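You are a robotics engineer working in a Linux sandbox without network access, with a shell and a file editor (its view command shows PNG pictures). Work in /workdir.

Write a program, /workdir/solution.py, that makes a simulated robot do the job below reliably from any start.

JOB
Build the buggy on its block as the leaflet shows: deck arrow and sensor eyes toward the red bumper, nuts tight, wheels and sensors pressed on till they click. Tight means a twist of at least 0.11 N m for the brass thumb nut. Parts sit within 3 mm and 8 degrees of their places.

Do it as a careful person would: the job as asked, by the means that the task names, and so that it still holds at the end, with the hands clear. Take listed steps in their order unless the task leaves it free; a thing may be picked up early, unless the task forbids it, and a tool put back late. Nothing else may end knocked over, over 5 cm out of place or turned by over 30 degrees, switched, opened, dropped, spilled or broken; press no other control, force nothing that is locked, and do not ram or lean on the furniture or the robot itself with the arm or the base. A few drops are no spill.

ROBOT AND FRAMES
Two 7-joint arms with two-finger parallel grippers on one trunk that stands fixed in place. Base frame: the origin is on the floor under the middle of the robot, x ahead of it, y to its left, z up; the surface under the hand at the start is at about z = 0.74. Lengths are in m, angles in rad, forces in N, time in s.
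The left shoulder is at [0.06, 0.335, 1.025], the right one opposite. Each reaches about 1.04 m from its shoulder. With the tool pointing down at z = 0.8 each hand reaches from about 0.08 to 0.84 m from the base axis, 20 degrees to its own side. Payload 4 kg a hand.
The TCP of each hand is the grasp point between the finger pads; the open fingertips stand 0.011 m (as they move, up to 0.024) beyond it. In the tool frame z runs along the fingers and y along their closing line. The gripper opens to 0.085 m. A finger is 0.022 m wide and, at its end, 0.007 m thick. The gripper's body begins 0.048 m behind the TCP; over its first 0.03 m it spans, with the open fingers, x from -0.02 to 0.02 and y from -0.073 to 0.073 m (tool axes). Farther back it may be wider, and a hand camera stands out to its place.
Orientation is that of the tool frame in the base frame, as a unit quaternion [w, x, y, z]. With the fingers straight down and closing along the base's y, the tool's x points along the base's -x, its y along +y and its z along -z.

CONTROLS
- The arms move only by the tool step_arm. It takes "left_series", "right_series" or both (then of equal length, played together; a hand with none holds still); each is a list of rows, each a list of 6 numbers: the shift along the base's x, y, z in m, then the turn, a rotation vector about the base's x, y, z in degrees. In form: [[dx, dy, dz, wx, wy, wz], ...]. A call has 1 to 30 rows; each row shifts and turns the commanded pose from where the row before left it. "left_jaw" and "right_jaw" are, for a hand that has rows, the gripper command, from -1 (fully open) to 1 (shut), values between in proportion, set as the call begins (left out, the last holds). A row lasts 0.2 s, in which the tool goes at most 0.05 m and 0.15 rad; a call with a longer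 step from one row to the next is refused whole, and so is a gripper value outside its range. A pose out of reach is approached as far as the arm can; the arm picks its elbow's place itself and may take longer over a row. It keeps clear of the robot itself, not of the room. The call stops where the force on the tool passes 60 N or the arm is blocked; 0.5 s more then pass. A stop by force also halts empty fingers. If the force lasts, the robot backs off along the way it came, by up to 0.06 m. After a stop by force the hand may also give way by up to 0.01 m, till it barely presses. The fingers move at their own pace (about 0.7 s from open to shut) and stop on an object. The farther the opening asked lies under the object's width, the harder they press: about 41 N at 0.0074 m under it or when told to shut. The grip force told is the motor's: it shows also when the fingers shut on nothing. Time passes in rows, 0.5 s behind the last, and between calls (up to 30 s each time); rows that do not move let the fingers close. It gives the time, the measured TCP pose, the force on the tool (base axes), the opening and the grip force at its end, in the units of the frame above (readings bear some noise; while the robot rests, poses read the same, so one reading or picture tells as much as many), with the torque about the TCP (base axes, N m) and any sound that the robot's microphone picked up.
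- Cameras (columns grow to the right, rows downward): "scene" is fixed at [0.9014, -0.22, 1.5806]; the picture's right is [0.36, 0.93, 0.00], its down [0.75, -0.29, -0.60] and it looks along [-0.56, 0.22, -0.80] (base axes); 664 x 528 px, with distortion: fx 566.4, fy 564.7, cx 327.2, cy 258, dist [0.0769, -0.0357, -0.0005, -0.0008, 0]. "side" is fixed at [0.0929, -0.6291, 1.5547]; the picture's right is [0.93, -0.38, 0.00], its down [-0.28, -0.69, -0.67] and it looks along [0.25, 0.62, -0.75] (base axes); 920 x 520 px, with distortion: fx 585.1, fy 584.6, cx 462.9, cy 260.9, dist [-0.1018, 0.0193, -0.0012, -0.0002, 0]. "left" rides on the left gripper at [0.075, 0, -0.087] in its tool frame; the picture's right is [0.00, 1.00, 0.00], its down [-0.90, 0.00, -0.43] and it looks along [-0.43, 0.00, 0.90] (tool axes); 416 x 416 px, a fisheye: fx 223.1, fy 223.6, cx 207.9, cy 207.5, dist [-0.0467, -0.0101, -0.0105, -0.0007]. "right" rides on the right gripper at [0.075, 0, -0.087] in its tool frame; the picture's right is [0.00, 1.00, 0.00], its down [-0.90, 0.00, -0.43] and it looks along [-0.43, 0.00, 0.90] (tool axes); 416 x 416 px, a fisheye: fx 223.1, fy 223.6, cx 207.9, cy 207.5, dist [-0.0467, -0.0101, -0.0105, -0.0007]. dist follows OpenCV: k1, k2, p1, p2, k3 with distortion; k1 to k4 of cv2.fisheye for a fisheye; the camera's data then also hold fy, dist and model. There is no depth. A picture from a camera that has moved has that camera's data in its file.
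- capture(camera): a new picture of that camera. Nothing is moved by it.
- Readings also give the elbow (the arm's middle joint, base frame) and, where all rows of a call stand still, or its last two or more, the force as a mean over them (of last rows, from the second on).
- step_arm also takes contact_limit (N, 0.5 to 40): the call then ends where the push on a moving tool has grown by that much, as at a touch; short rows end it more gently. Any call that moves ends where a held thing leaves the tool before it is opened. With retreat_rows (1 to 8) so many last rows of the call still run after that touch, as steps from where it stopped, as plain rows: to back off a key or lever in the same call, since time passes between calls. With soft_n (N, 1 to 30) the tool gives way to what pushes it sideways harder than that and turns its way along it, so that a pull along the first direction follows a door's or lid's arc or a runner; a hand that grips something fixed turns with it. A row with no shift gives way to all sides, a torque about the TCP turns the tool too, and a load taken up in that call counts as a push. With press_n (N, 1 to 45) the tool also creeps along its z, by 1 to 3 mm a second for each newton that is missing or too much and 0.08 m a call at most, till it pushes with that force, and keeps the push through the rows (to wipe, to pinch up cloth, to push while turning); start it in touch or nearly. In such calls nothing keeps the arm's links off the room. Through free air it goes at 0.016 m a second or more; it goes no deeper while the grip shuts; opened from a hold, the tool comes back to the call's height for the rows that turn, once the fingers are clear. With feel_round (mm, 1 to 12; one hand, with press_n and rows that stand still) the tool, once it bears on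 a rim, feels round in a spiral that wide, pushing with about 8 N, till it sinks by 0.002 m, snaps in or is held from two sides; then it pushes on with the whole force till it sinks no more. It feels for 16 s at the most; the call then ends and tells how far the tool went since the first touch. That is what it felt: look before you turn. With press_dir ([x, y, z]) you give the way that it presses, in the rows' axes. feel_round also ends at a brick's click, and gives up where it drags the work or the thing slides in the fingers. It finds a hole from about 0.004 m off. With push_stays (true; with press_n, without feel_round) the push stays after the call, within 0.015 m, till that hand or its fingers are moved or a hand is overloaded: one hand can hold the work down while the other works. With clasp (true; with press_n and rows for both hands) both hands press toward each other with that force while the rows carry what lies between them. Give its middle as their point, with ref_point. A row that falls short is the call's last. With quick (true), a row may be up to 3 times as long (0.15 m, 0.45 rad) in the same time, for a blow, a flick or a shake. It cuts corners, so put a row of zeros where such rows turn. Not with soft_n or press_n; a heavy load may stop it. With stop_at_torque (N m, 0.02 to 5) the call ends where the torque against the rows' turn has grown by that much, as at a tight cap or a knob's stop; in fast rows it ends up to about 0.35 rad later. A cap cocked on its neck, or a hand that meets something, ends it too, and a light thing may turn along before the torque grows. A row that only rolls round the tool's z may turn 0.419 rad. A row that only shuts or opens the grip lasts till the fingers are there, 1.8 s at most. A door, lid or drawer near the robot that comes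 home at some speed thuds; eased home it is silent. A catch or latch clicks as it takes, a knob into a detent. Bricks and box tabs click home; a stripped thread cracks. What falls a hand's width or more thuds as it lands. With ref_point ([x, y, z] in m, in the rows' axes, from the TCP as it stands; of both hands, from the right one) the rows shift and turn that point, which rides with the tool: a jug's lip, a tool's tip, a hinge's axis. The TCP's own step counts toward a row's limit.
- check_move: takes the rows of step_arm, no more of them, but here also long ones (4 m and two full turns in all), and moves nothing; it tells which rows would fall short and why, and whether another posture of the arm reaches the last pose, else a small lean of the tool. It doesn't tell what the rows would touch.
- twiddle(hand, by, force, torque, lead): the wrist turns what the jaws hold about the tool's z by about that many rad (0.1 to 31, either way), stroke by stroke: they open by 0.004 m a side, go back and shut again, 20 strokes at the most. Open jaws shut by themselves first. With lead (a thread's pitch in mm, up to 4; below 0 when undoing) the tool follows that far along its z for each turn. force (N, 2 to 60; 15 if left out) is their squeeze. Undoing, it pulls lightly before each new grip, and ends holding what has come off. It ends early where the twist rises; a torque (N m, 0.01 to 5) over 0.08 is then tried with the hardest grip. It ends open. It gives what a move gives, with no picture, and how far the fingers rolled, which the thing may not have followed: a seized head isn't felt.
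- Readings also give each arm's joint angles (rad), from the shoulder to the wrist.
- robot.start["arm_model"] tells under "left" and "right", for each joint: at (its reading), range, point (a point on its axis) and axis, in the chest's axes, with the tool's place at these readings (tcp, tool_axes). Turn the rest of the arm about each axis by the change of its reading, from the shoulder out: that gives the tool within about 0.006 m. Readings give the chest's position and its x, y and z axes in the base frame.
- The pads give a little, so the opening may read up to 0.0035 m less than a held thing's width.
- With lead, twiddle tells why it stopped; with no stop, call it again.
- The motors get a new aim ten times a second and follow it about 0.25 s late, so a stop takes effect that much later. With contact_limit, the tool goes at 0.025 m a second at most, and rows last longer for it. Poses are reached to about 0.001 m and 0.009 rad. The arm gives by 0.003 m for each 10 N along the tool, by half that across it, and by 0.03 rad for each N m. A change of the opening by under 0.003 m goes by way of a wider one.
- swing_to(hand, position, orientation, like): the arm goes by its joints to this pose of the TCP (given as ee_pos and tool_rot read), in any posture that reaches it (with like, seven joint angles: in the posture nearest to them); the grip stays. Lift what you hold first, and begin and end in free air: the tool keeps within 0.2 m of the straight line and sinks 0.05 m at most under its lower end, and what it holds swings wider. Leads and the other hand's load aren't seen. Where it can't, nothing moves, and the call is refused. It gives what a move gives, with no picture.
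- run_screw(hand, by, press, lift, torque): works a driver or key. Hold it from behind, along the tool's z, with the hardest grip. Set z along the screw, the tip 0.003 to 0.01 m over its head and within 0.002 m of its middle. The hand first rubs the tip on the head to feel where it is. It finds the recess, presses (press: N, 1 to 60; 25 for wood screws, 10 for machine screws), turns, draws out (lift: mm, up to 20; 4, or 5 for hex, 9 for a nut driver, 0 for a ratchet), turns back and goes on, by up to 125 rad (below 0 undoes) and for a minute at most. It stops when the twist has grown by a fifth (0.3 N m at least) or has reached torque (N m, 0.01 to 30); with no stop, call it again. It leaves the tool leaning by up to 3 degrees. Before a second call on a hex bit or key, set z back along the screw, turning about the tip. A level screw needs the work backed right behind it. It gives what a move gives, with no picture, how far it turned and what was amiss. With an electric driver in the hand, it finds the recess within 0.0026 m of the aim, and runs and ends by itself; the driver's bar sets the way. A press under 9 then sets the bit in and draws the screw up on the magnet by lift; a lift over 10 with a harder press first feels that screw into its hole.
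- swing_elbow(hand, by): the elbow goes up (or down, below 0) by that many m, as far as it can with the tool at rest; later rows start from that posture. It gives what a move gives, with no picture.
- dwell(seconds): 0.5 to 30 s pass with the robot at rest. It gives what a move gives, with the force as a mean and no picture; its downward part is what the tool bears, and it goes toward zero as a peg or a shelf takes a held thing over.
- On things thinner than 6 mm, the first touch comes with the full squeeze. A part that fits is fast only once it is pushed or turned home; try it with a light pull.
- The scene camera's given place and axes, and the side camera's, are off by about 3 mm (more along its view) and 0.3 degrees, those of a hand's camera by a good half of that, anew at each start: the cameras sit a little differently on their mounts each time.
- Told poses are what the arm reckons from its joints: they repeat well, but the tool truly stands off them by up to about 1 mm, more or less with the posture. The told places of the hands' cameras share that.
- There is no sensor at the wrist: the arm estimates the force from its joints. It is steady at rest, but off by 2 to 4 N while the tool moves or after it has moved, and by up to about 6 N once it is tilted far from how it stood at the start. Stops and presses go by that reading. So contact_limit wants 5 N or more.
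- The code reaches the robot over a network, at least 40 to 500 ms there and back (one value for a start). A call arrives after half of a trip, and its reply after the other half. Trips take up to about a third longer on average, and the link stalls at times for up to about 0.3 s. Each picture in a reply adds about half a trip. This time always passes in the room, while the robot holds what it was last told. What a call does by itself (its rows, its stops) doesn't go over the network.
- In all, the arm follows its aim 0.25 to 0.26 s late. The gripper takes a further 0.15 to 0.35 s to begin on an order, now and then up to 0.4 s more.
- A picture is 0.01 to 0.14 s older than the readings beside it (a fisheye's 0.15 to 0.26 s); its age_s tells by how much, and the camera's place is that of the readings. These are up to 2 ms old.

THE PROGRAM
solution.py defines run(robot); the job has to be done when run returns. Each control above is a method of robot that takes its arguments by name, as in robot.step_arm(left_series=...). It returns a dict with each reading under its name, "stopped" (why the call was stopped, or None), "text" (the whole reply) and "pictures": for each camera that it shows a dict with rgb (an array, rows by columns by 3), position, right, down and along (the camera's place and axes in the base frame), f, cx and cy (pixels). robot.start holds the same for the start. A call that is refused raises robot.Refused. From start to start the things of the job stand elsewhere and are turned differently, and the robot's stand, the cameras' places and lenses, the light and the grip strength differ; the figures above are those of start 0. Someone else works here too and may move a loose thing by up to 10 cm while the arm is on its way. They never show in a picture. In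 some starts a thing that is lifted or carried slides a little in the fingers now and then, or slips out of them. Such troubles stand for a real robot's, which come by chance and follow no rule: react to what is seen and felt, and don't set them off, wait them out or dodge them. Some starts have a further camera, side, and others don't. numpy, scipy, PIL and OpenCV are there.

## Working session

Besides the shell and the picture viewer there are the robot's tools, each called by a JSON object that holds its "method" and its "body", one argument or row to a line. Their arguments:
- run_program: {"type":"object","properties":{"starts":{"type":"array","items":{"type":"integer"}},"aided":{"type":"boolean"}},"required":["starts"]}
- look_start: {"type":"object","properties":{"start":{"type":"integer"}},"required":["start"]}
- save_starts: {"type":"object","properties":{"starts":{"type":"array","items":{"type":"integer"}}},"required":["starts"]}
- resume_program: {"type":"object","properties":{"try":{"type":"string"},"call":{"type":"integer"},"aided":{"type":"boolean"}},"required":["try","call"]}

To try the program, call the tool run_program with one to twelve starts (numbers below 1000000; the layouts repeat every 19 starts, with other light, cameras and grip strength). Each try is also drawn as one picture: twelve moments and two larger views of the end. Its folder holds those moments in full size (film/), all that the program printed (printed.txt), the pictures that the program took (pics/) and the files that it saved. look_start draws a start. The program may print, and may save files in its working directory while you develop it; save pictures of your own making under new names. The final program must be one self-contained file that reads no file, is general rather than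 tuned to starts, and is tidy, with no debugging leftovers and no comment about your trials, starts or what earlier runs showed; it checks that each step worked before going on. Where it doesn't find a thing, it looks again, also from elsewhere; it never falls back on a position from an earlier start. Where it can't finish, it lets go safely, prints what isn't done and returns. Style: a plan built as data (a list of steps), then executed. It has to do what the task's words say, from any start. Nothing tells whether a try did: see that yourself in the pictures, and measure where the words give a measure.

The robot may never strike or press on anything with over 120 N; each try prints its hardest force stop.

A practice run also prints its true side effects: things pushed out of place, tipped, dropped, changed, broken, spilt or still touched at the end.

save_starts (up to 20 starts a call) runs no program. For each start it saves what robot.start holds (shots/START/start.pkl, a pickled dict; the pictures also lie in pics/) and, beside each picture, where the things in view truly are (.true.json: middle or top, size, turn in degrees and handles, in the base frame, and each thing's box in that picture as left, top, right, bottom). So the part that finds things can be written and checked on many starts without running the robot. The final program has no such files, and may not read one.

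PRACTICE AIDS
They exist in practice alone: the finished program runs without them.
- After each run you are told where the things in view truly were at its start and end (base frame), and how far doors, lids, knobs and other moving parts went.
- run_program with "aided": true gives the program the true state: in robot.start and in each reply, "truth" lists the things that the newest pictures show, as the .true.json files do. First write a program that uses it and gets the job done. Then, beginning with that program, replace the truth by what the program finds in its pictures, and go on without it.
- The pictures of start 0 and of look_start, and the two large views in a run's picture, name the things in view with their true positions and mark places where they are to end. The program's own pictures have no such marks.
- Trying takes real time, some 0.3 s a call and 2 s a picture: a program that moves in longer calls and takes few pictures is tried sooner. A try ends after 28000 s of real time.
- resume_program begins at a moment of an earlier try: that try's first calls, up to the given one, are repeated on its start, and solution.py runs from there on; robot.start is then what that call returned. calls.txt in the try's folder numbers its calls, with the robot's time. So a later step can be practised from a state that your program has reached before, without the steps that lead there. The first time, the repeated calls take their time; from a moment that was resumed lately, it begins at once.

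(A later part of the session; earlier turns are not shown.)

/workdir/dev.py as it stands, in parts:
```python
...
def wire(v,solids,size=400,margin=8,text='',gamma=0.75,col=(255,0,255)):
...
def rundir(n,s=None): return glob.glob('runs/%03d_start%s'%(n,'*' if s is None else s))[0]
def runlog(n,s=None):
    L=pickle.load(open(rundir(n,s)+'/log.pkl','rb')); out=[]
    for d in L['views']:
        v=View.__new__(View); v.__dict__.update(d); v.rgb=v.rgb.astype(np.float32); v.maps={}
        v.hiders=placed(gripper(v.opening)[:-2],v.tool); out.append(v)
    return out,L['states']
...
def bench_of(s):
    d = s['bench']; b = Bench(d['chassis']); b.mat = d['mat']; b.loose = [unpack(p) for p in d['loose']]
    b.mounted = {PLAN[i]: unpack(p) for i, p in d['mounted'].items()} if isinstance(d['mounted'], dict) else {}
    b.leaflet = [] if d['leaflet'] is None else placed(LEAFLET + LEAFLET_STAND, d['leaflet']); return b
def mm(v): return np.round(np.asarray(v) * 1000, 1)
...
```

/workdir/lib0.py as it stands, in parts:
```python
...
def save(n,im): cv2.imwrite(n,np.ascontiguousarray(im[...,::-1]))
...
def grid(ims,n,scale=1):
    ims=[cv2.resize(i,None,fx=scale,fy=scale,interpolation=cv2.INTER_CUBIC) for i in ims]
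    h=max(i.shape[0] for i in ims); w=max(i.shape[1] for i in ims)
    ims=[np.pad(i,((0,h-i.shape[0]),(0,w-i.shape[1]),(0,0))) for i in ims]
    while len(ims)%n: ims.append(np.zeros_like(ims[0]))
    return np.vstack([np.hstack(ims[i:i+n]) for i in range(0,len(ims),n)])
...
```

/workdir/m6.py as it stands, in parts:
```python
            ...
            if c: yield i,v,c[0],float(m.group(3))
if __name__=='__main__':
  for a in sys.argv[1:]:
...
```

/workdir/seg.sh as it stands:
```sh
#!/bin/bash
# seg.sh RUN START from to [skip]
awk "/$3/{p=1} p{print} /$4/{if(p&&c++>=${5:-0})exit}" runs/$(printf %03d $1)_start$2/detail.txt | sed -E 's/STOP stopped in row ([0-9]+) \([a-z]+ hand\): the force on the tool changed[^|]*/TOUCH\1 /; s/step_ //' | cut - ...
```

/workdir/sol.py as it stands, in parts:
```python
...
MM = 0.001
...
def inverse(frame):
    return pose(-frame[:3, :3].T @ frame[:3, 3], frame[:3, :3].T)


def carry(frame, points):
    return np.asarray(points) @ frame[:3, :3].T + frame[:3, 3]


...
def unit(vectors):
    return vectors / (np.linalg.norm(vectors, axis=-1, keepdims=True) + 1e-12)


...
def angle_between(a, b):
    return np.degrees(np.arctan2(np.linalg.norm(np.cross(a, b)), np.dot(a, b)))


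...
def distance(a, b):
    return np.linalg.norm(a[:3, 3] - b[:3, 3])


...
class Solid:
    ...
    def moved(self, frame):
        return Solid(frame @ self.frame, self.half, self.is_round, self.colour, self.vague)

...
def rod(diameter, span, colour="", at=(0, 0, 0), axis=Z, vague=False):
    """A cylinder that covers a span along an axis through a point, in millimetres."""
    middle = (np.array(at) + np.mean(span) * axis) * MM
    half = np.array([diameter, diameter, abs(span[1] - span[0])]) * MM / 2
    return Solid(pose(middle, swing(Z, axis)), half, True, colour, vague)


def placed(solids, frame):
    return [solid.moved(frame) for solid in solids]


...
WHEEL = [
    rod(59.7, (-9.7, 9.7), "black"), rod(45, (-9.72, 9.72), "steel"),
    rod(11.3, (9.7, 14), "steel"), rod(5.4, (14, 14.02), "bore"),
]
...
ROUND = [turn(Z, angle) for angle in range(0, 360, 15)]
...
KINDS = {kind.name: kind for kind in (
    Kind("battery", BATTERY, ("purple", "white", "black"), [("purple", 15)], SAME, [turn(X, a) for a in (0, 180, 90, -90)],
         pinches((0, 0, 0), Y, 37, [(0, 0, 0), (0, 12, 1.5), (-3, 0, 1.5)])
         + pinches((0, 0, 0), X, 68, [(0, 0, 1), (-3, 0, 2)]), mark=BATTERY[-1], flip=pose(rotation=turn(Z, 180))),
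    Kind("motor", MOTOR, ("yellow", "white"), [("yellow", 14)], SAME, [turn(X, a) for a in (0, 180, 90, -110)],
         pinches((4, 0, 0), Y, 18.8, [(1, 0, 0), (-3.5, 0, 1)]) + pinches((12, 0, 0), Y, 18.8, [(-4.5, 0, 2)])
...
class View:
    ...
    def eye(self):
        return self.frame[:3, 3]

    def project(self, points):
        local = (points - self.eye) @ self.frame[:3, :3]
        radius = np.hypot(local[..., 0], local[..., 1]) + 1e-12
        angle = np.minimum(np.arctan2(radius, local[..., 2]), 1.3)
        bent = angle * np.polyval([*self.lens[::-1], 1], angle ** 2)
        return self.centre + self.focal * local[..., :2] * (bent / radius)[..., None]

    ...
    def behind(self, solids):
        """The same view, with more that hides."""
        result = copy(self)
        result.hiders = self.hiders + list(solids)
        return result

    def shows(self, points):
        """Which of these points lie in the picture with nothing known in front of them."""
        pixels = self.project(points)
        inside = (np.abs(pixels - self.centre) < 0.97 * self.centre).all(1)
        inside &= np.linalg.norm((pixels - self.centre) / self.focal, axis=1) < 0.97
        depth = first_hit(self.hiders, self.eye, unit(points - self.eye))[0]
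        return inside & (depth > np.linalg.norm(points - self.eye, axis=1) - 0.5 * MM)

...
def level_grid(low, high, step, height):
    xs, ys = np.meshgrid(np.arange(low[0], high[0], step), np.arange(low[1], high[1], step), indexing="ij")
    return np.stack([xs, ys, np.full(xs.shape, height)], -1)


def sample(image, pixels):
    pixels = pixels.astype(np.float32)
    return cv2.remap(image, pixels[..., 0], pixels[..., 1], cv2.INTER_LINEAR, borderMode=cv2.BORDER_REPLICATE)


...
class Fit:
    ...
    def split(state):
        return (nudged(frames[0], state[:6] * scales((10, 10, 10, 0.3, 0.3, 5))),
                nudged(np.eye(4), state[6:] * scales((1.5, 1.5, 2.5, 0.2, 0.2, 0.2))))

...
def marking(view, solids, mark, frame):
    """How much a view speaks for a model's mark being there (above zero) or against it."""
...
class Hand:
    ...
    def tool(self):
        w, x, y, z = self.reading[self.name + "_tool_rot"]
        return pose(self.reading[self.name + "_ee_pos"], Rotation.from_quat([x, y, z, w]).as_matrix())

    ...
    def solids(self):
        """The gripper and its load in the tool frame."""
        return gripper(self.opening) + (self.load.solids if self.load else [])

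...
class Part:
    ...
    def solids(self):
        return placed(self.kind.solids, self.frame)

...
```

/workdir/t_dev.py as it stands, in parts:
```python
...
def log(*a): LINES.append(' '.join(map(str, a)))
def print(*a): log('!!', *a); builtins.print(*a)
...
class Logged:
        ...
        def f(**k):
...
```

```bash
cd /workdir && awk '/^STEP 18/{p=1} p{print} /^!!/{if(p)exit}' runs/020_start43/detail.txt | cut -c1-210; python - <<'E'
from dev import *
L=pickle.load(open(rundir(20,43)+'/log.pkl','rb'))
T=dict(L['truths'])
for c in (470,484,487): print(c,[(t['name'][-6:],mm(t['centre']).astype(int).tolist()) for t in T[c] if not any(k in t['name'] for k in('motor','spacer'))])
E
```

```text
STEP 18 rear right nut
 plan nut (362.1 -350.4 753.3) yaw -90.0 tilt 0.0 7.6s None
 plan nut (362.1 -350.4 753.3) yaw -90.0 tilt 0.0 5.1s right cost 5.2 grip 3.0 m5 pick [ 359.9 -350.4  775.8] y180 l[ 0. 15.] place [ 363.1 -186.1  775.8] y-150 l[-7. 13.]
  #469 t997 step_ r n15 jaw=0.39 -> [ 370.6 -350.7  819.1] w26.5 F[ 1.9 -1.1  1.9]  
  #470 look 90 pick<move_aside<<genexpr> [ 370.6 -350.7  819.1] y180 l[ 0. 15.]
    ? hover nut (362.3 -350.4 753.3) yaw -90.0 tilt 0.0 0.42
  #471 t998 step_ r n1  -> [ 367.8 -350.2  804.6] w26.5 F[ 0.8 -0.6  2.6]  
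  #472 t1000 step_ r n8 limit=8 -> [ 359.9 -350.8  776. ] w26.5 F[0.5 0.1 1.1]  
  #473 t1001 step_ r n1 jaw=1.0 -> [ 359.8 -350.8  775.8] w15.6 F[1.6 0.3 1.2]  
  #474 t1002 step_ r n2  -> [ 359.5 -350.7  792.3] w15.6 F[  2.    1.6 -10.5]  
  #476 t1005 step_ r n8  -> [ 362.7 -186.1  797.6] w15.2 F[1.2 0.5 2. ]  
  #477 t1007 step_ r n12 limit=5 -> [ 363.6 -186.2  781.8] w14.8 F[1.2 0.1 2.6] STOP stopped in row 10 (right hand): the force on the tool changed by as much as was asked; the 
  #478 t1008 step_ r n1 jaw=0.49 -> [ 363.1 -185.8  781.8] w21.5 F[ 0.1 -0.2  0.8]  
  #479 t1010 step_ r n6  -> [ 372.4 -180.2  825.6] w21.5 F[ 0.4 -0.2 -0.5]  
 plan nut (365.7 -184.8 753.3) yaw -90.0 tilt 0.2 0.4s right cost 0.9 grip 0.0 m5 pick [ 365.8 -184.9  774.5] y-150 l[0. 0.] place [502.7  18.9 828.5] y-137 l[ 0. -0.]
  #483 t1013 step_ r n6 jaw=0.39 -> [ 365.5 -185.5  819.3] w26.5 F[0.9 0.5 1.3]  
  #484 look 91 pick<fetch<screw_on [ 365.5 -185.5  819.3] y-150 l[0. 0.]
    ? hover nut (358.1 -188.6 753.3) yaw -90.0 tilt 0.2 0.90
!! rear right nut: the nut isn't where it was
470 [('attery', [536, -69, 784]), ('y deck', [536, -69, 812]), (' wheel', [611, 117, 778]), (' wheel', [611, 212, 778]), (' wheel', [612, -253, 778]), (' wheel', [612, -348, 778]), ('mb nut', [496, -154, 806]), ('mb nut', [362, -351, 753])]
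484 [('attery', [532, -67, 784]), ('y deck', [533, -67, 812]), (' wheel', [610, 116, 778]), (' wheel', [611, 212, 778]), (' wheel', [605, -255, 778]), (' wheel', [604, -348, 778]), ('mb nut', [492, -151, 806]), ('mb nut', [358, -189, 753])]
487 [('attery', [532, -67, 784]), ('y deck', [533, -67, 812]), (' wheel', [610, 116, 778]), (' wheel', [611, 212, 778]), (' wheel', [605, -255, 778]), (' wheel', [604, -348, 778]), ('mb nut', [492, -151, 806]), ('mb nut', [358, -189, 753])]
```

```bash
cd /workdir && F='INJECT|^!!|^STEP| \? (close |hover )?(scanner|wheel|sonar)|take_aim|sag| plan .*(left|right)'; awk '/^STEP 27/{p=1} p' runs/020_start45/detail.txt | grep -E "$F" | cut -c1-180 | head -24; echo; awk '/^STEP 21/{p=1} p' runs/020_start51/detail.txt | grep -E "$F" | cut -c1-180 | head -42
```

```text
STEP 27 scanner
 plan scanner (267.2 72.8 749.4) yaw -90.0 tilt 0.0 0.1s right cost 1.0 grip 0.0 m5 pick [267.2  72.8 773.9] y-120 l[0. 0.] place [484.5  -1.  851.4] y-135 l[0. 0.]
    ? hover scanner (267.4 73.6 749.4) yaw -90.0 tilt 0.0 0.59
!! INJECT drop scanner 2 12 [266.2  73.2 848.9]
!! scanner: the scanner slipped out of the fingers
STEP 27 scanner
    ? scanner (266.2 73.3 749.4) yaw -89.2 tilt 0.0 0.57
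    ? close scanner (266.1 73.3 749.3) yaw -82.9 tilt 0.0 0.58
 plan scanner (266.1 73.3 749.3) yaw -90.0 tilt 0.0 0.1s right cost 1.0 grip 0.0 m5 pick [266.1  73.3 773.8] y-120 l[0. 0.] place [485.   -2.3 851.4] y-135 l[0. 0.]
    ? hover scanner (266.3 73.4 749.3) yaw -90.0 tilt 0.0 0.55
  #814 look 172 take_aim<insert<click [485.   -2.6 886.3] y-135 l[ 0. -0.]
    ? sag 0.00
!! scanner: the scanner is the wrong way round
STEP 27 scanner
    ? scanner (266.1 72.9 749.4) yaw -88.0 tilt 0.0 0.54
    ? scanner (412.6 -45.4 816.6) yaw 124.0 tilt 90.0 0.18
    ? close scanner (265.7 72.8 749.3) yaw -88.6 tilt 0.0 0.57
 plan scanner (265.7 72.8 749.3) yaw -90.0 tilt 0.0 0.1s right cost 1.0 grip 0.0 m5 pick [265.7  72.8 773.8] y-120 l[0. 0.] place [485.3  -2.2 851.4] y-136 l[0. 0.]
    ? hover scanner (266.0 72.9 749.3) yaw -90.0 tilt 0.0 0.55
  #852 look 181 take_aim<insert<click [485.9  -2.4 887.3] y-136 l[0. 0.]
    ? sag 0.00
!! scanner: the scanner is the wrong way round
STEP 27 scanner
    ? scanner (266.3 73.3 749.4) yaw -88.8 tilt 0.0 0.55

STEP 21 front left wheel
 plan nut (558.1 -169.6 752.9) yaw -90.1 tilt 0.0 14.4s right cost 3.4 grip 1.5 m5 pick [ 563.8 -168.1  774.8] y-165 l[-4. 14.] place [ 340.7 -228.5  774.8] y-165 l[-4. 14.]
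 plan wheel (560.0 -303.7 777.7) yaw -0.4 tilt 90.0 0.3s right cost 2.0 grip 0.0 m5 pick [ 561.7 -303.7  784.1] y180 l[ 0. 15.] place [ 553.7 -184.6  791.4] y-4 l[ 29. -16.]
    ? hover wheel (560.6 -303.3 777.7) yaw 178.9 tilt 90.0 0.53
!! INJECT drop wheel 9 34 [ 566.3 -274.4  847.5]
!! front left wheel: the wheel slipped out of the fingers
STEP 21 front left wheel
    ? wheel (555.8 -242.0 761.9) yaw 89.6 tilt 180.0 0.31
    ? close wheel (558.8 -244.4 777.7) yaw 100.6 tilt 90.0 0.37
 plan wheel (560.0 -398.8 777.8) yaw -0.1 tilt 90.0 0.3s right cost 2.0 grip 0.0 m5 pick [ 561.7 -398.8  784.2] y180 l[ 0. 15.] place [ 553.9 -184.7  791.4] y-4 l[ 29. -16.]
    ? hover wheel (560.4 -398.6 777.8) yaw 178.8 tilt 90.0 0.50
!! front left wheel: the wheel slipped out of the fingers
STEP 21 front left wheel
    ? wheel (583.1 -384.2 761.8) yaw 90.5 tilt 180.0 0.47
    ? wheel (561.9 -245.3 777.7) yaw -2.9 tilt 90.0 0.35
    ? close wheel (583.1 -384.3 761.6) yaw 100.0 tilt 174.8 0.64
    ? close wheel (555.9 -240.9 769.0) yaw -121.6 tilt 142.9 0.37
 plan wheel (558.8 66.9 776.5) yaw 179.7 tilt 93.2 0.4s right cost 1.9 grip 0.0 m5 pick [557.4  66.9 782.9] y-0 l[ -0. -12.] place [ 557.2 -182.9  792. ] y-178 l[15. 15.]
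    ? hover wheel (561.0 66.8 776.5) yaw 179.7 tilt 93.2 0.58
  #504 look 106 take_aim<insert<click [ 580.9 -183.1  804.3] y-178 l[15. 15.]
    ? sag 0.00
!! front left wheel: the wheel is the wrong way round
STEP 21 front left wheel
    ? wheel (559.9 66.6 777.7) yaw -175.8 tilt 90.0 0.55
    ? wheel (548.4 -257.2 761.9) yaw 89.9 tilt 180.0 0.37
    ? close wheel (559.7 66.6 777.6) yaw -177.4 tilt 90.0 0.59
    ? close wheel (554.4 -241.8 757.9) yaw -88.7 tilt 0.6 0.74
 plan wheel (559.7 66.6 777.6) yaw -179.8 tilt 90.0 0.3s right cost 1.8 grip 0.0 m5 pick [558.   66.6 784. ] y0 l[  0. -15.] place [ 557.4 -181.6  792. ] y177 l[-14.  15.]
    ? hover wheel (561.8 66.9 777.7) yaw -179.8 tilt 90.0 0.57
  #563 look 118 take_aim<insert<click [ 581.  -182.9  804.3] y177 l[-14.  15.]
    ? sag 0.00
!! front left wheel: the wheel is the wrong way round
STEP 21 front left wheel
    ? wheel (560.8 66.5 777.7) yaw -177.7 tilt 90.0 0.54
    ? close wheel (560.6 66.5 776.4) yaw 109.1 tilt 93.0 0.60
 plan wheel (560.6 66.5 776.4) yaw 178.9 tilt 93.0 0.3s right cost 2.4 grip 0.0 m5 pick [559.2  66.6 782.9] y-1 l[ -0. -12.] place [ 557.9 -182.   792. ] y177 l[-14.  15.]
    ? hover wheel (562.9 66.1 776.4) yaw 178.9 tilt 93.0 0.58
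  #613 look 127 take_aim<insert<click [ 580.6 -181.5  804.1] y177 l[-15.  16.]
    ? sag 0.00
!! front left wheel: the wheel is the wrong way round
!! SKIP front left wheel
STEP 22 front right wheel
```

```bash
cd /workdir && cat > m14.py <<'E'
from dev import *
ims=[]
for s,I in ((45,(172,181)),(51,(106,118,127))):
    vs,S=runlog(20,s)
    for i in I:
        v=vs[i]; ld=v.state['hands'][v.hand=='left']['load']; k=KINDS[ld[0]]; f=v.tool@ld[1]
        ims.append(wire(v,placed(k.solids,f),300,15,'%d:%d %.0f %.0f'%(s,i,marking(v,k.solids,k.mark,f),marking(v,k.solids,k.mark,f@k.flip))))
vs,S=runlog(20,41)
for i,v in enumerate(vs):
    ld=v.state['hands'][v.hand=='left']['load']
    if ld and ld[0] in('wheel','scanner') and v.tag[0]=='take_aim':
        k=KINDS[ld[0]]; f=v.tool@ld[1]
        ims.append(wire(v,placed(k.solids,f),300,15,'41:%d %.0f %.0f'%(i,marking(v,k.solids,k.mark,f),marking(v,k.solids,k.mark,f@k.flip))))
save('v/a.png',grid(ims[:15],5))
E
python m14.py
```

```text
(no output)
```

View /workdir/v/a.png

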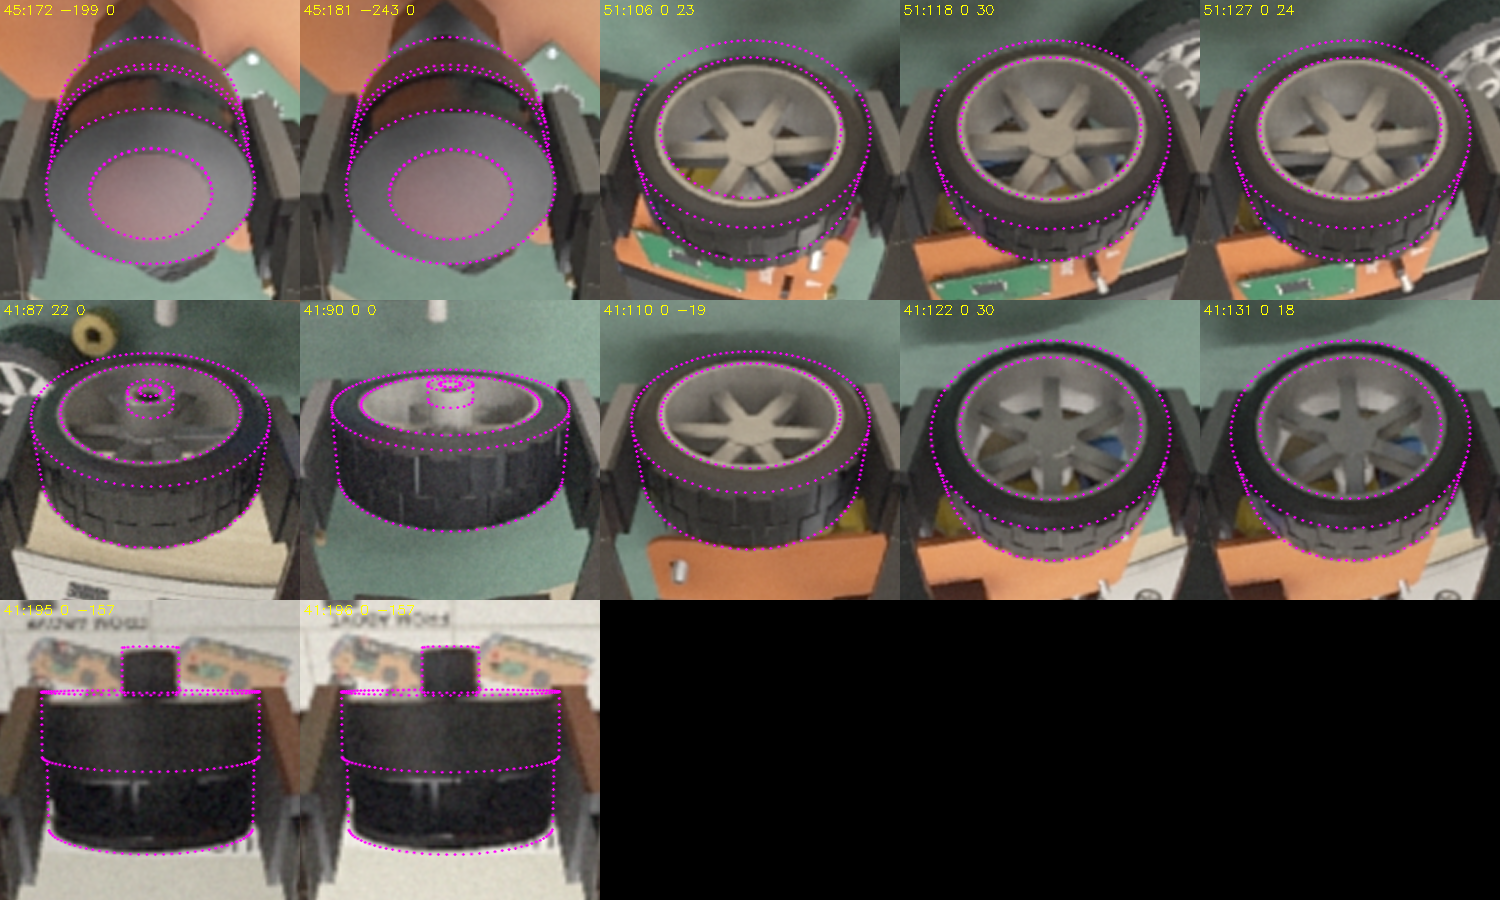

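```bash
cd /workdir && cat > m15.py <<'E'
from dev import *
import sys
k=KINDS['wheel']; D=[]
def patch(v,g): 
    P=level_grid((-12,-12),(12.1,12.1),0.25,14)*MM
    return sample(v.rgb,v.project(carry(g,P.reshape(-1,3)).reshape(P.shape)))
for a in sys.argv[2:]:
    n,s=map(int,a.split(':')); vs,S=runlog(n,s)
    tag=[t for t in S if t!='s0' and t[0]=='s' and t!='s0+'][0]
    b=bench_of(S[tag]); last=S.get('s21',S['end'])['n']
    def note(v,f,hand,w):
        side=1 if f[:3,2]@(v.eye-f[:3,3])>0 else -1
        g=f if side>0 else f@k.flip
        sight=unit(carry(inverse(WHEEL[3].moved(g).frame),v.eye)); ang=angle_between(sight,Z)
        if ang<62 and w.shows(carry(g,np.array([[x,y,14.1] for x in(-6,6) for y in (-6,6)])*MM)).all():
            D.append((a,side,np.linalg.norm(v.eye-f[:3,3]),ang,patch(v,g),sight,hand))
    for p in b.loose:
        if p.kind is k:
            f=p.frame if p.frame[0,2]>0 else p.frame@k.flip
            for v in vs:
                if v.n<last+6 and np.linalg.norm(v.eye-p.middle)<0.3 and (v.n<S[tag]['n'] or any(q[0]=='wheel' and distance(q[1],p.frame)<1e-4 for q in v.state['bench']['loose']) or v.tag[0]=='pick' and v.n>last):
                    note(v,f,False,v.behind(b.solids(p)))
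    for i,v in enumerate(vs):
        ld=v.state['hands'][v.hand=='left']['load']
        if ld and ld[0]=='wheel' and v.tag[0]=='take_aim' and (s,i) not in((36,98),):
            note(v,v.tool@ld[1]@(k.flip if (s,i) in((35,131),(35,132)) else np.eye(4)),True,v)
pickle.dump(D,open(sys.argv[1],'wb')); print(len(D))
E
python m15.py hubA.pkl 18:34 18:35 18:36 18:37 18:25 18:30 18:28 18:29 & python m15.py hubB.pkl 20:39 20:40 20:41 20:43 20:45 20:50 20:51 20:52; wait
cat > m16.py <<'E'
from dev import *
D=pickle.load(open('hubA.pkl','rb'))+pickle.load(open('hubB.pkl','rb'))
ring=np.array([s[:2,0] for s in ROUND])
def rings(d,shares,toward=2.5,R=3):
    L=np.log(d[4].mean(2)+6).astype(np.float32)
    m=level_grid((-R,-R),(R+.1,R+.1),0.75,0).reshape(-1,1,3)[...,:2]+d[5][:2]*toward
    return [sample(L,48+4*(m+ring*2.7*s)[...,::-1]) for s in shares]
def base(d): h,r=rings(d,(.3,1.5)); return (r.min(1)-h.mean(1)).max()
def maxhole(d): h,r=rings(d,(.55,1.5)); return (r.min(1)-h.max(1)).max()
def uni(d): h,r=rings(d,(.3,1.5)); return (r.min(1)-h.mean(1)-.5*np.ptp(r,axis=1)).max()
def two(d): h,r,o=rings(d,(.3,1.3,1.7)); return (np.minimum(r,o).min(1)-h.mean(1)).max()
def ncc(d):
    sh=(.2,.45,.7,1.3,1.55,1.8); A=np.concatenate(rings(d,sh),1); t=np.repeat([-1,-1,-1,1,1,1.],24)
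    A=A-A.mean(1,keepdims=True); return ((A@t)/np.sqrt(((A**2).mean(1)+.03**2))/len(t)).max()
def nccl(d):
    sh=(.2,.45,.7,1.3,1.55,1.8); A=np.exp(np.concatenate(rings(d,sh),1)); A/=A.mean(1,keepdims=True); t=np.repeat([-1,-1,-1,1,1,1.],24)
    A=A-A.mean(1,keepdims=True); return ((A@t)/np.sqrt(((A**2).mean(1)+.03**2))/len(t)).max()
if __name__=='__main__':
  for f in (base,maxhole,uni,two,ncc,nccl):
    print(f.__name__)
    for hand in (False,True):
        a,b=[np.sort([f(d) for d in D if d[1]==s and d[6]==hand]) for s in (1,-1)]
        print('  ',hand,len(a),a[:5].round(2),np.median(a).round(2),'neg',len(b),np.median(b).round(2),b[-6:].round(2))
E
python m16.py
```

```text
204
233
base
   False 100 [-0.13 -0.12  0.19  0.28  0.29] 0.89 neg 274 -0.02 [0.12 0.12 0.13 0.14 0.16 0.4 ]
   True 49 [0.26 0.4  0.44 0.45 0.46] 0.7 neg 14 0.07 [0.14 0.38 0.42 0.43 0.62 0.88]
maxhole
   False 100 [-0.2  -0.13 -0.    0.    0.04] 0.5 neg 274 -0.09 [0.03 0.03 0.03 0.04 0.04 0.07]
   True 49 [0.05 0.18 0.19 0.22 0.26] 0.46 neg 14 -0.07 [-0.07 -0.02 -0.02 -0.    0.03  0.05]
uni
   False 100 [-0.28 -0.23 -0.03  0.03  0.1 ] 0.75 neg 274 -0.15 [-0.    0.01  0.02  0.03  0.06  0.12]
   True 49 [0.04 0.23 0.24 0.25 0.25] 0.51 neg 14 -0.27 [-0.14  0.05  0.17  0.24  0.39  0.67]
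two
   False 100 [-0.16 -0.14  0.16  0.22  0.24] 0.82 neg 274 -0.04 [0.1  0.11 0.11 0.11 0.14 0.32]
   True 49 [0.2  0.22 0.3  0.35 0.36] 0.61 neg 14 0.06 [0.11 0.28 0.35 0.42 0.46 0.87]
ncc
   False 100 [0.21 0.43 0.83 0.85 0.85] 0.93 neg 274 0.57 [0.84 0.84 0.84 0.84 0.85 0.88]
   True 49 [0.86 0.88 0.9  0.9  0.91] 0.95 neg 14 0.7 [0.72 0.74 0.75 0.75 0.76 0.8 ]
nccl
   False 100 [0.25 0.44 0.81 0.83 0.84] 0.94 neg 274 0.57 [0.82 0.83 0.83 0.83 0.83 0.87]
   True 49 [0.84 0.86 0.86 0.89 0.89] 0.94 neg 14 0.68 [0.72 0.72 0.73 0.75 0.75 0.85]
```

```bash
cd /workdir && cat > m17.py <<'E'
from m16 import *
for sh,rs in((.4,1.5),(.45,1.5),(.5,1.5),(.45,1.6),(.55,1.6)):
    def f(d): h,r=rings(d,(sh,rs)); return (r.min(1)-h.max(1)).max()
    print(sh,rs)
    for hand in (False,True):
        a,b=[np.sort([f(d) for d in D if d[1]==s and d[6]==hand]) for s in (1,-1)]
        print('  ',hand,a[:8].round(2),np.median(a).round(2),'neg',np.median(b).round(2),b[-6:].round(2))
E
python m17.py
```

```text
0.4 1.5
   False [-0.18 -0.13  0.08  0.1   0.14  0.19  0.36  0.38] 0.69 neg -0.06 [0.07 0.08 0.09 0.09 0.09 0.17]
   True [0.12 0.26 0.27 0.27 0.31 0.36 0.37 0.39] 0.59 neg -0.02 [0.   0.01 0.01 0.14 0.16 0.25]
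0.45 1.5
   False [-0.18 -0.13  0.05  0.07  0.11  0.15  0.33  0.34] 0.63 neg -0.07 [0.06 0.06 0.07 0.08 0.08 0.11]
   True [0.1  0.23 0.24 0.25 0.3  0.35 0.36 0.37] 0.56 neg -0.04 [-0.03 -0.01  0.01  0.08  0.11  0.17]
0.5 1.5
   False [-0.19 -0.13  0.03  0.03  0.07  0.13  0.28  0.29] 0.56 neg -0.08 [0.04 0.04 0.05 0.06 0.06 0.08]
   True [0.08 0.21 0.21 0.24 0.28 0.32 0.33 0.33] 0.51 neg -0.06 [-0.05 -0.02  0.    0.03  0.06  0.09]
0.45 1.6
   False [-0.19 -0.14  0.04  0.08  0.09  0.14  0.31  0.33] 0.65 neg -0.07 [0.06 0.06 0.07 0.1  0.1  0.16]
   True [0.18 0.24 0.27 0.34 0.34 0.35 0.37 0.41] 0.57 neg -0.03 [-0.02  0.    0.03  0.09  0.11  0.17]
0.55 1.6
   False [-0.21 -0.14 -0.01  0.01  0.02  0.09  0.2   0.24] 0.52 neg -0.09 [0.04 0.04 0.05 0.05 0.07 0.08]
   True [0.13 0.2  0.21 0.24 0.28 0.29 0.32 0.32] 0.47 neg -0.07 [-0.04 -0.02 -0.    0.02  0.03  0.05]
```

```bash
cd /workdir && F='INJECT|^!!|^STEP| \? (close |hover )?(scanner|wheel|sonar)|sag| plan .*(left|right)|TOUCH|jaw=1.0'; W=175 ./seg.sh 20 45 'STEP 24' 'SKIP' | grep -E "$F" | head -34; echo;  W=175 ./seg.sh 20 41 'STEP 26' 'SKIP' | grep -E "$F| plan " | head -34
```

```text
STEP 24 rear right wheel
STEP 24 rear right wheel
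  #597 t1033 l n1 jaw=1.0 -> [490.4  -5.  830.5] w25.9 F[0.7 0.2 0.2]  
 plan sonar (400.5 35.4 760.4) yaw 132.6 tilt 90.0 0.2s left cost 0.1 grip 0.0 m5 pick [389.7  42.7 772.8] y146 l[0. 0.] place [435.8 222.5 772.8] y150 l[0. 0.]
    ? hover sonar (400.5 35.4 760.4) yaw 110.7 tilt 90.0 0.72
  #613 t1054 l n1 jaw=1.0 -> [389.6  42.6 772.7] w44.8 F[ 0.7 -0.4 -1.4]  
!! rear right wheel: the sonar slipped out of the fingers
STEP 24 rear right wheel
    ? sonar (442.8 163.5 760.4) yaw 92.7 tilt 90.0 0.71
    ? close sonar (442.9 163.9 760.4) yaw 110.3 tilt 90.0 0.74
 plan wheel (450.2 -153.1 778.2) yaw 163.9 tilt 90.0 5.6s left cost 2.1 grip 2.0 m5 pick [ 453.6 -141.6  816.7] y74 l[0. 0.] place [443.  367.9 808.8] y180 l[0. 0.]
    ? hover wheel (451.9 -150.5 778.2) yaw 163.8 tilt 90.0 0.63
  #645 t1133 l n1 jaw=1.0 -> [ 455.1 -138.7  818. ] w22.0 F[ 0.1 -0.5 -0.7]  
!! rear right wheel: the fingers didn't get hold of the wheel
STEP 24 rear right wheel
    ? wheel (451.7 -151.0 778.2) yaw 154.4 tilt 90.0 0.63
 plan wheel (451.7 -151.0 778.2) yaw 163.4 tilt 90.0 6.6s right cost 2.1 grip 2.0 m5 pick [ 455.2 -139.5  816.7] y-107 l[0. 0.] place [ 344.3 -132.1  816.8] y-150 l[0. 0.]
    ? hover wheel (451.9 -150.9 778.2) yaw 163.4 tilt 90.0 0.65
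  #668 t1206 r n1 jaw=1.0 -> [ 455.3 -140.5  816.8] w22.0 F[ 2.2 -1.  -0.9]  
!! rear right wheel: the fingers didn't get hold of the wheel
STEP 24 rear right wheel
    ? wheel (451.8 -151.3 778.2) yaw 146.8 tilt 90.0 0.58
    ? wheel (224.0 -241.0 770.3) yaw 127.6 tilt 90.0 0.18
    ? close wheel (452.0 -151.4 778.2) yaw 106.4 tilt 90.0 0.63
 plan wheel (452.0 -151.4 778.2) yaw 163.0 tilt 90.0 10.3s right cost 2.7 grip 2.0 m5 pick [ 448.9 -161.7  818.5] y73 l[14. -4.] place [ 337.2 -140.   820. ] y-90 l[0. 0.]
    ? hover wheel (451.7 -150.9 778.2) yaw 163.6 tilt 90.0 0.70
  #700 t1293 r n1 jaw=1.0 -> [ 448.7 -160.2  818.7] w22.0 F[ 0.9 -2.2  0.1]  
!! rear right wheel: the fingers didn't get hold of the wheel
STEP 24 rear right wheel
    ? wheel (451.9 -150.9 778.2) yaw 154.9 tilt 90.0 0.61
    ? close wheel (450.9 -150.7 778.2) yaw 157.7 tilt 90.0 0.68
 plan wheel (450.9 -150.7 778.2) yaw 164.7 tilt 90.0 12.7s right cost 3.0 grip 2.0 m5 pick [ 454.9 -136.2  816.7] y-105 l[-29.   8.] place [ 328.5 -141.2  819.2] y-150 l[0. 0.
    ? hover wheel (450.7 -150.1 778.2) yaw 164.6 tilt 90.0 0.82
  #731 t1380 r n1 jaw=1.0 -> [ 454.6 -136.2  817.4] w22.0 F[ 1.1 -2.1 -2.8]  

STEP 26 sonar
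 plan sonar (323.3 -59.0 760.3) yaw 43.5 tilt 90.0 0.8s right cost 10.4 grip 0.5 m5 pick [342.9 -68.4 774.1] y-26 l[19. 41.] place [ 535.4 -133.7  831.9] y-90 l[-45.  -0.]
    ? hover sonar (324.5 -58.7 760.3) yaw 34.7 tilt 90.0 0.76
  #704 t1247 r n1 jaw=1.0 -> [344.3 -68.3 774.9] w44.8 F[ 0.9 -0.4 -0.4]  
!! INJECT drop sonar 14 23 [ 467.8 -123.9  856.2]
  #710 t1256 r n1 jaw=1.0 -> [ 471.4 -110.8  876.4] w0.0 F[ 0.6 -0.5 -0.7]  
!! sonar: the sonar slipped out of the fingers
STEP 26 sonar
    ? sonar (481.2 -128.4 814.3) yaw 75.1 tilt 90.0 0.29
    ? close sonar (479.8 -136.6 782.2) yaw 78.3 tilt 90.0 0.27
    ? sonar (480.4 -129.3 814.3) yaw 89.0 tilt 90.0 0.42
    ? close sonar (468.0 -119.3 775.9) yaw -42.5 tilt 99.7 0.35
!! sonar: no sonar is to be seen
STEP 26 sonar
    ? sonar (480.5 -130.1 814.3) yaw 105.2 tilt 90.0 0.37
    ? close sonar (467.4 -126.7 770.1) yaw 129.6 tilt 42.2 0.40
 plan sonar (467.4 -126.7 770.1) yaw 129.6 tilt 42.2 11.7s None
 plan sonar (467.4 -126.7 770.1) yaw 129.6 tilt 42.2 0.2s None
 plan sonar (467.4 -126.7 770.1) yaw 129.6 tilt 42.2 6.8s None
!! sonar: no hand can bring a sonar to its place
STEP 26 sonar
 plan sonar (467.4 -126.7 770.1) yaw 129.6 tilt 42.2 11.7s None
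 plan sonar (467.4 -126.7 770.1) yaw 129.6 tilt 42.2 0.3s None
 plan sonar (467.4 -126.7 770.1) yaw 129.6 tilt 42.2 7.0s None
!! sonar: no hand can bring a sonar to its place
STEP 26 sonar
 plan sonar (467.4 -126.7 770.1) yaw 129.6 tilt 42.2 11.4s None
 plan sonar (467.4 -126.7 770.1) yaw 129.6 tilt 42.2 0.2s None
 plan sonar (467.4 -126.7 770.1) yaw 129.6 tilt 42.2 6.5s None
!! sonar: no hand can bring a sonar to its place
!! SKIP sonar
```

```bash
cd /workdir && cat > m18.py <<'E'
from dev import *
vs,S=runlog(20,41); ims=[]
I=[i for i,v in enumerate(vs) if 710<v.n<760]
print([(i,vs[i].tag[1:3]) for i in I][:9])
for i in I[:8]: ims.append(wire(vs[i],[rod(80,(-0.01,0.01),'',np.array((476,-128,805)))],330,2,str(i),col=(0,0,0)))
save('v/a.png',grid(ims,4))
E
python m18.py
```

```text
[(136, ['look_at', 'recover']), (137, ['look_at', 'find']), (138, ['look_at', 'find']), (139, ['look_at', 'find']), (140, ['look_at', 'collect']), (141, ['look_at', 'collect']), (142, ['look_at', 'collect']), (143, ['survey', 'find']), (144, ['survey', 'find'])]
```

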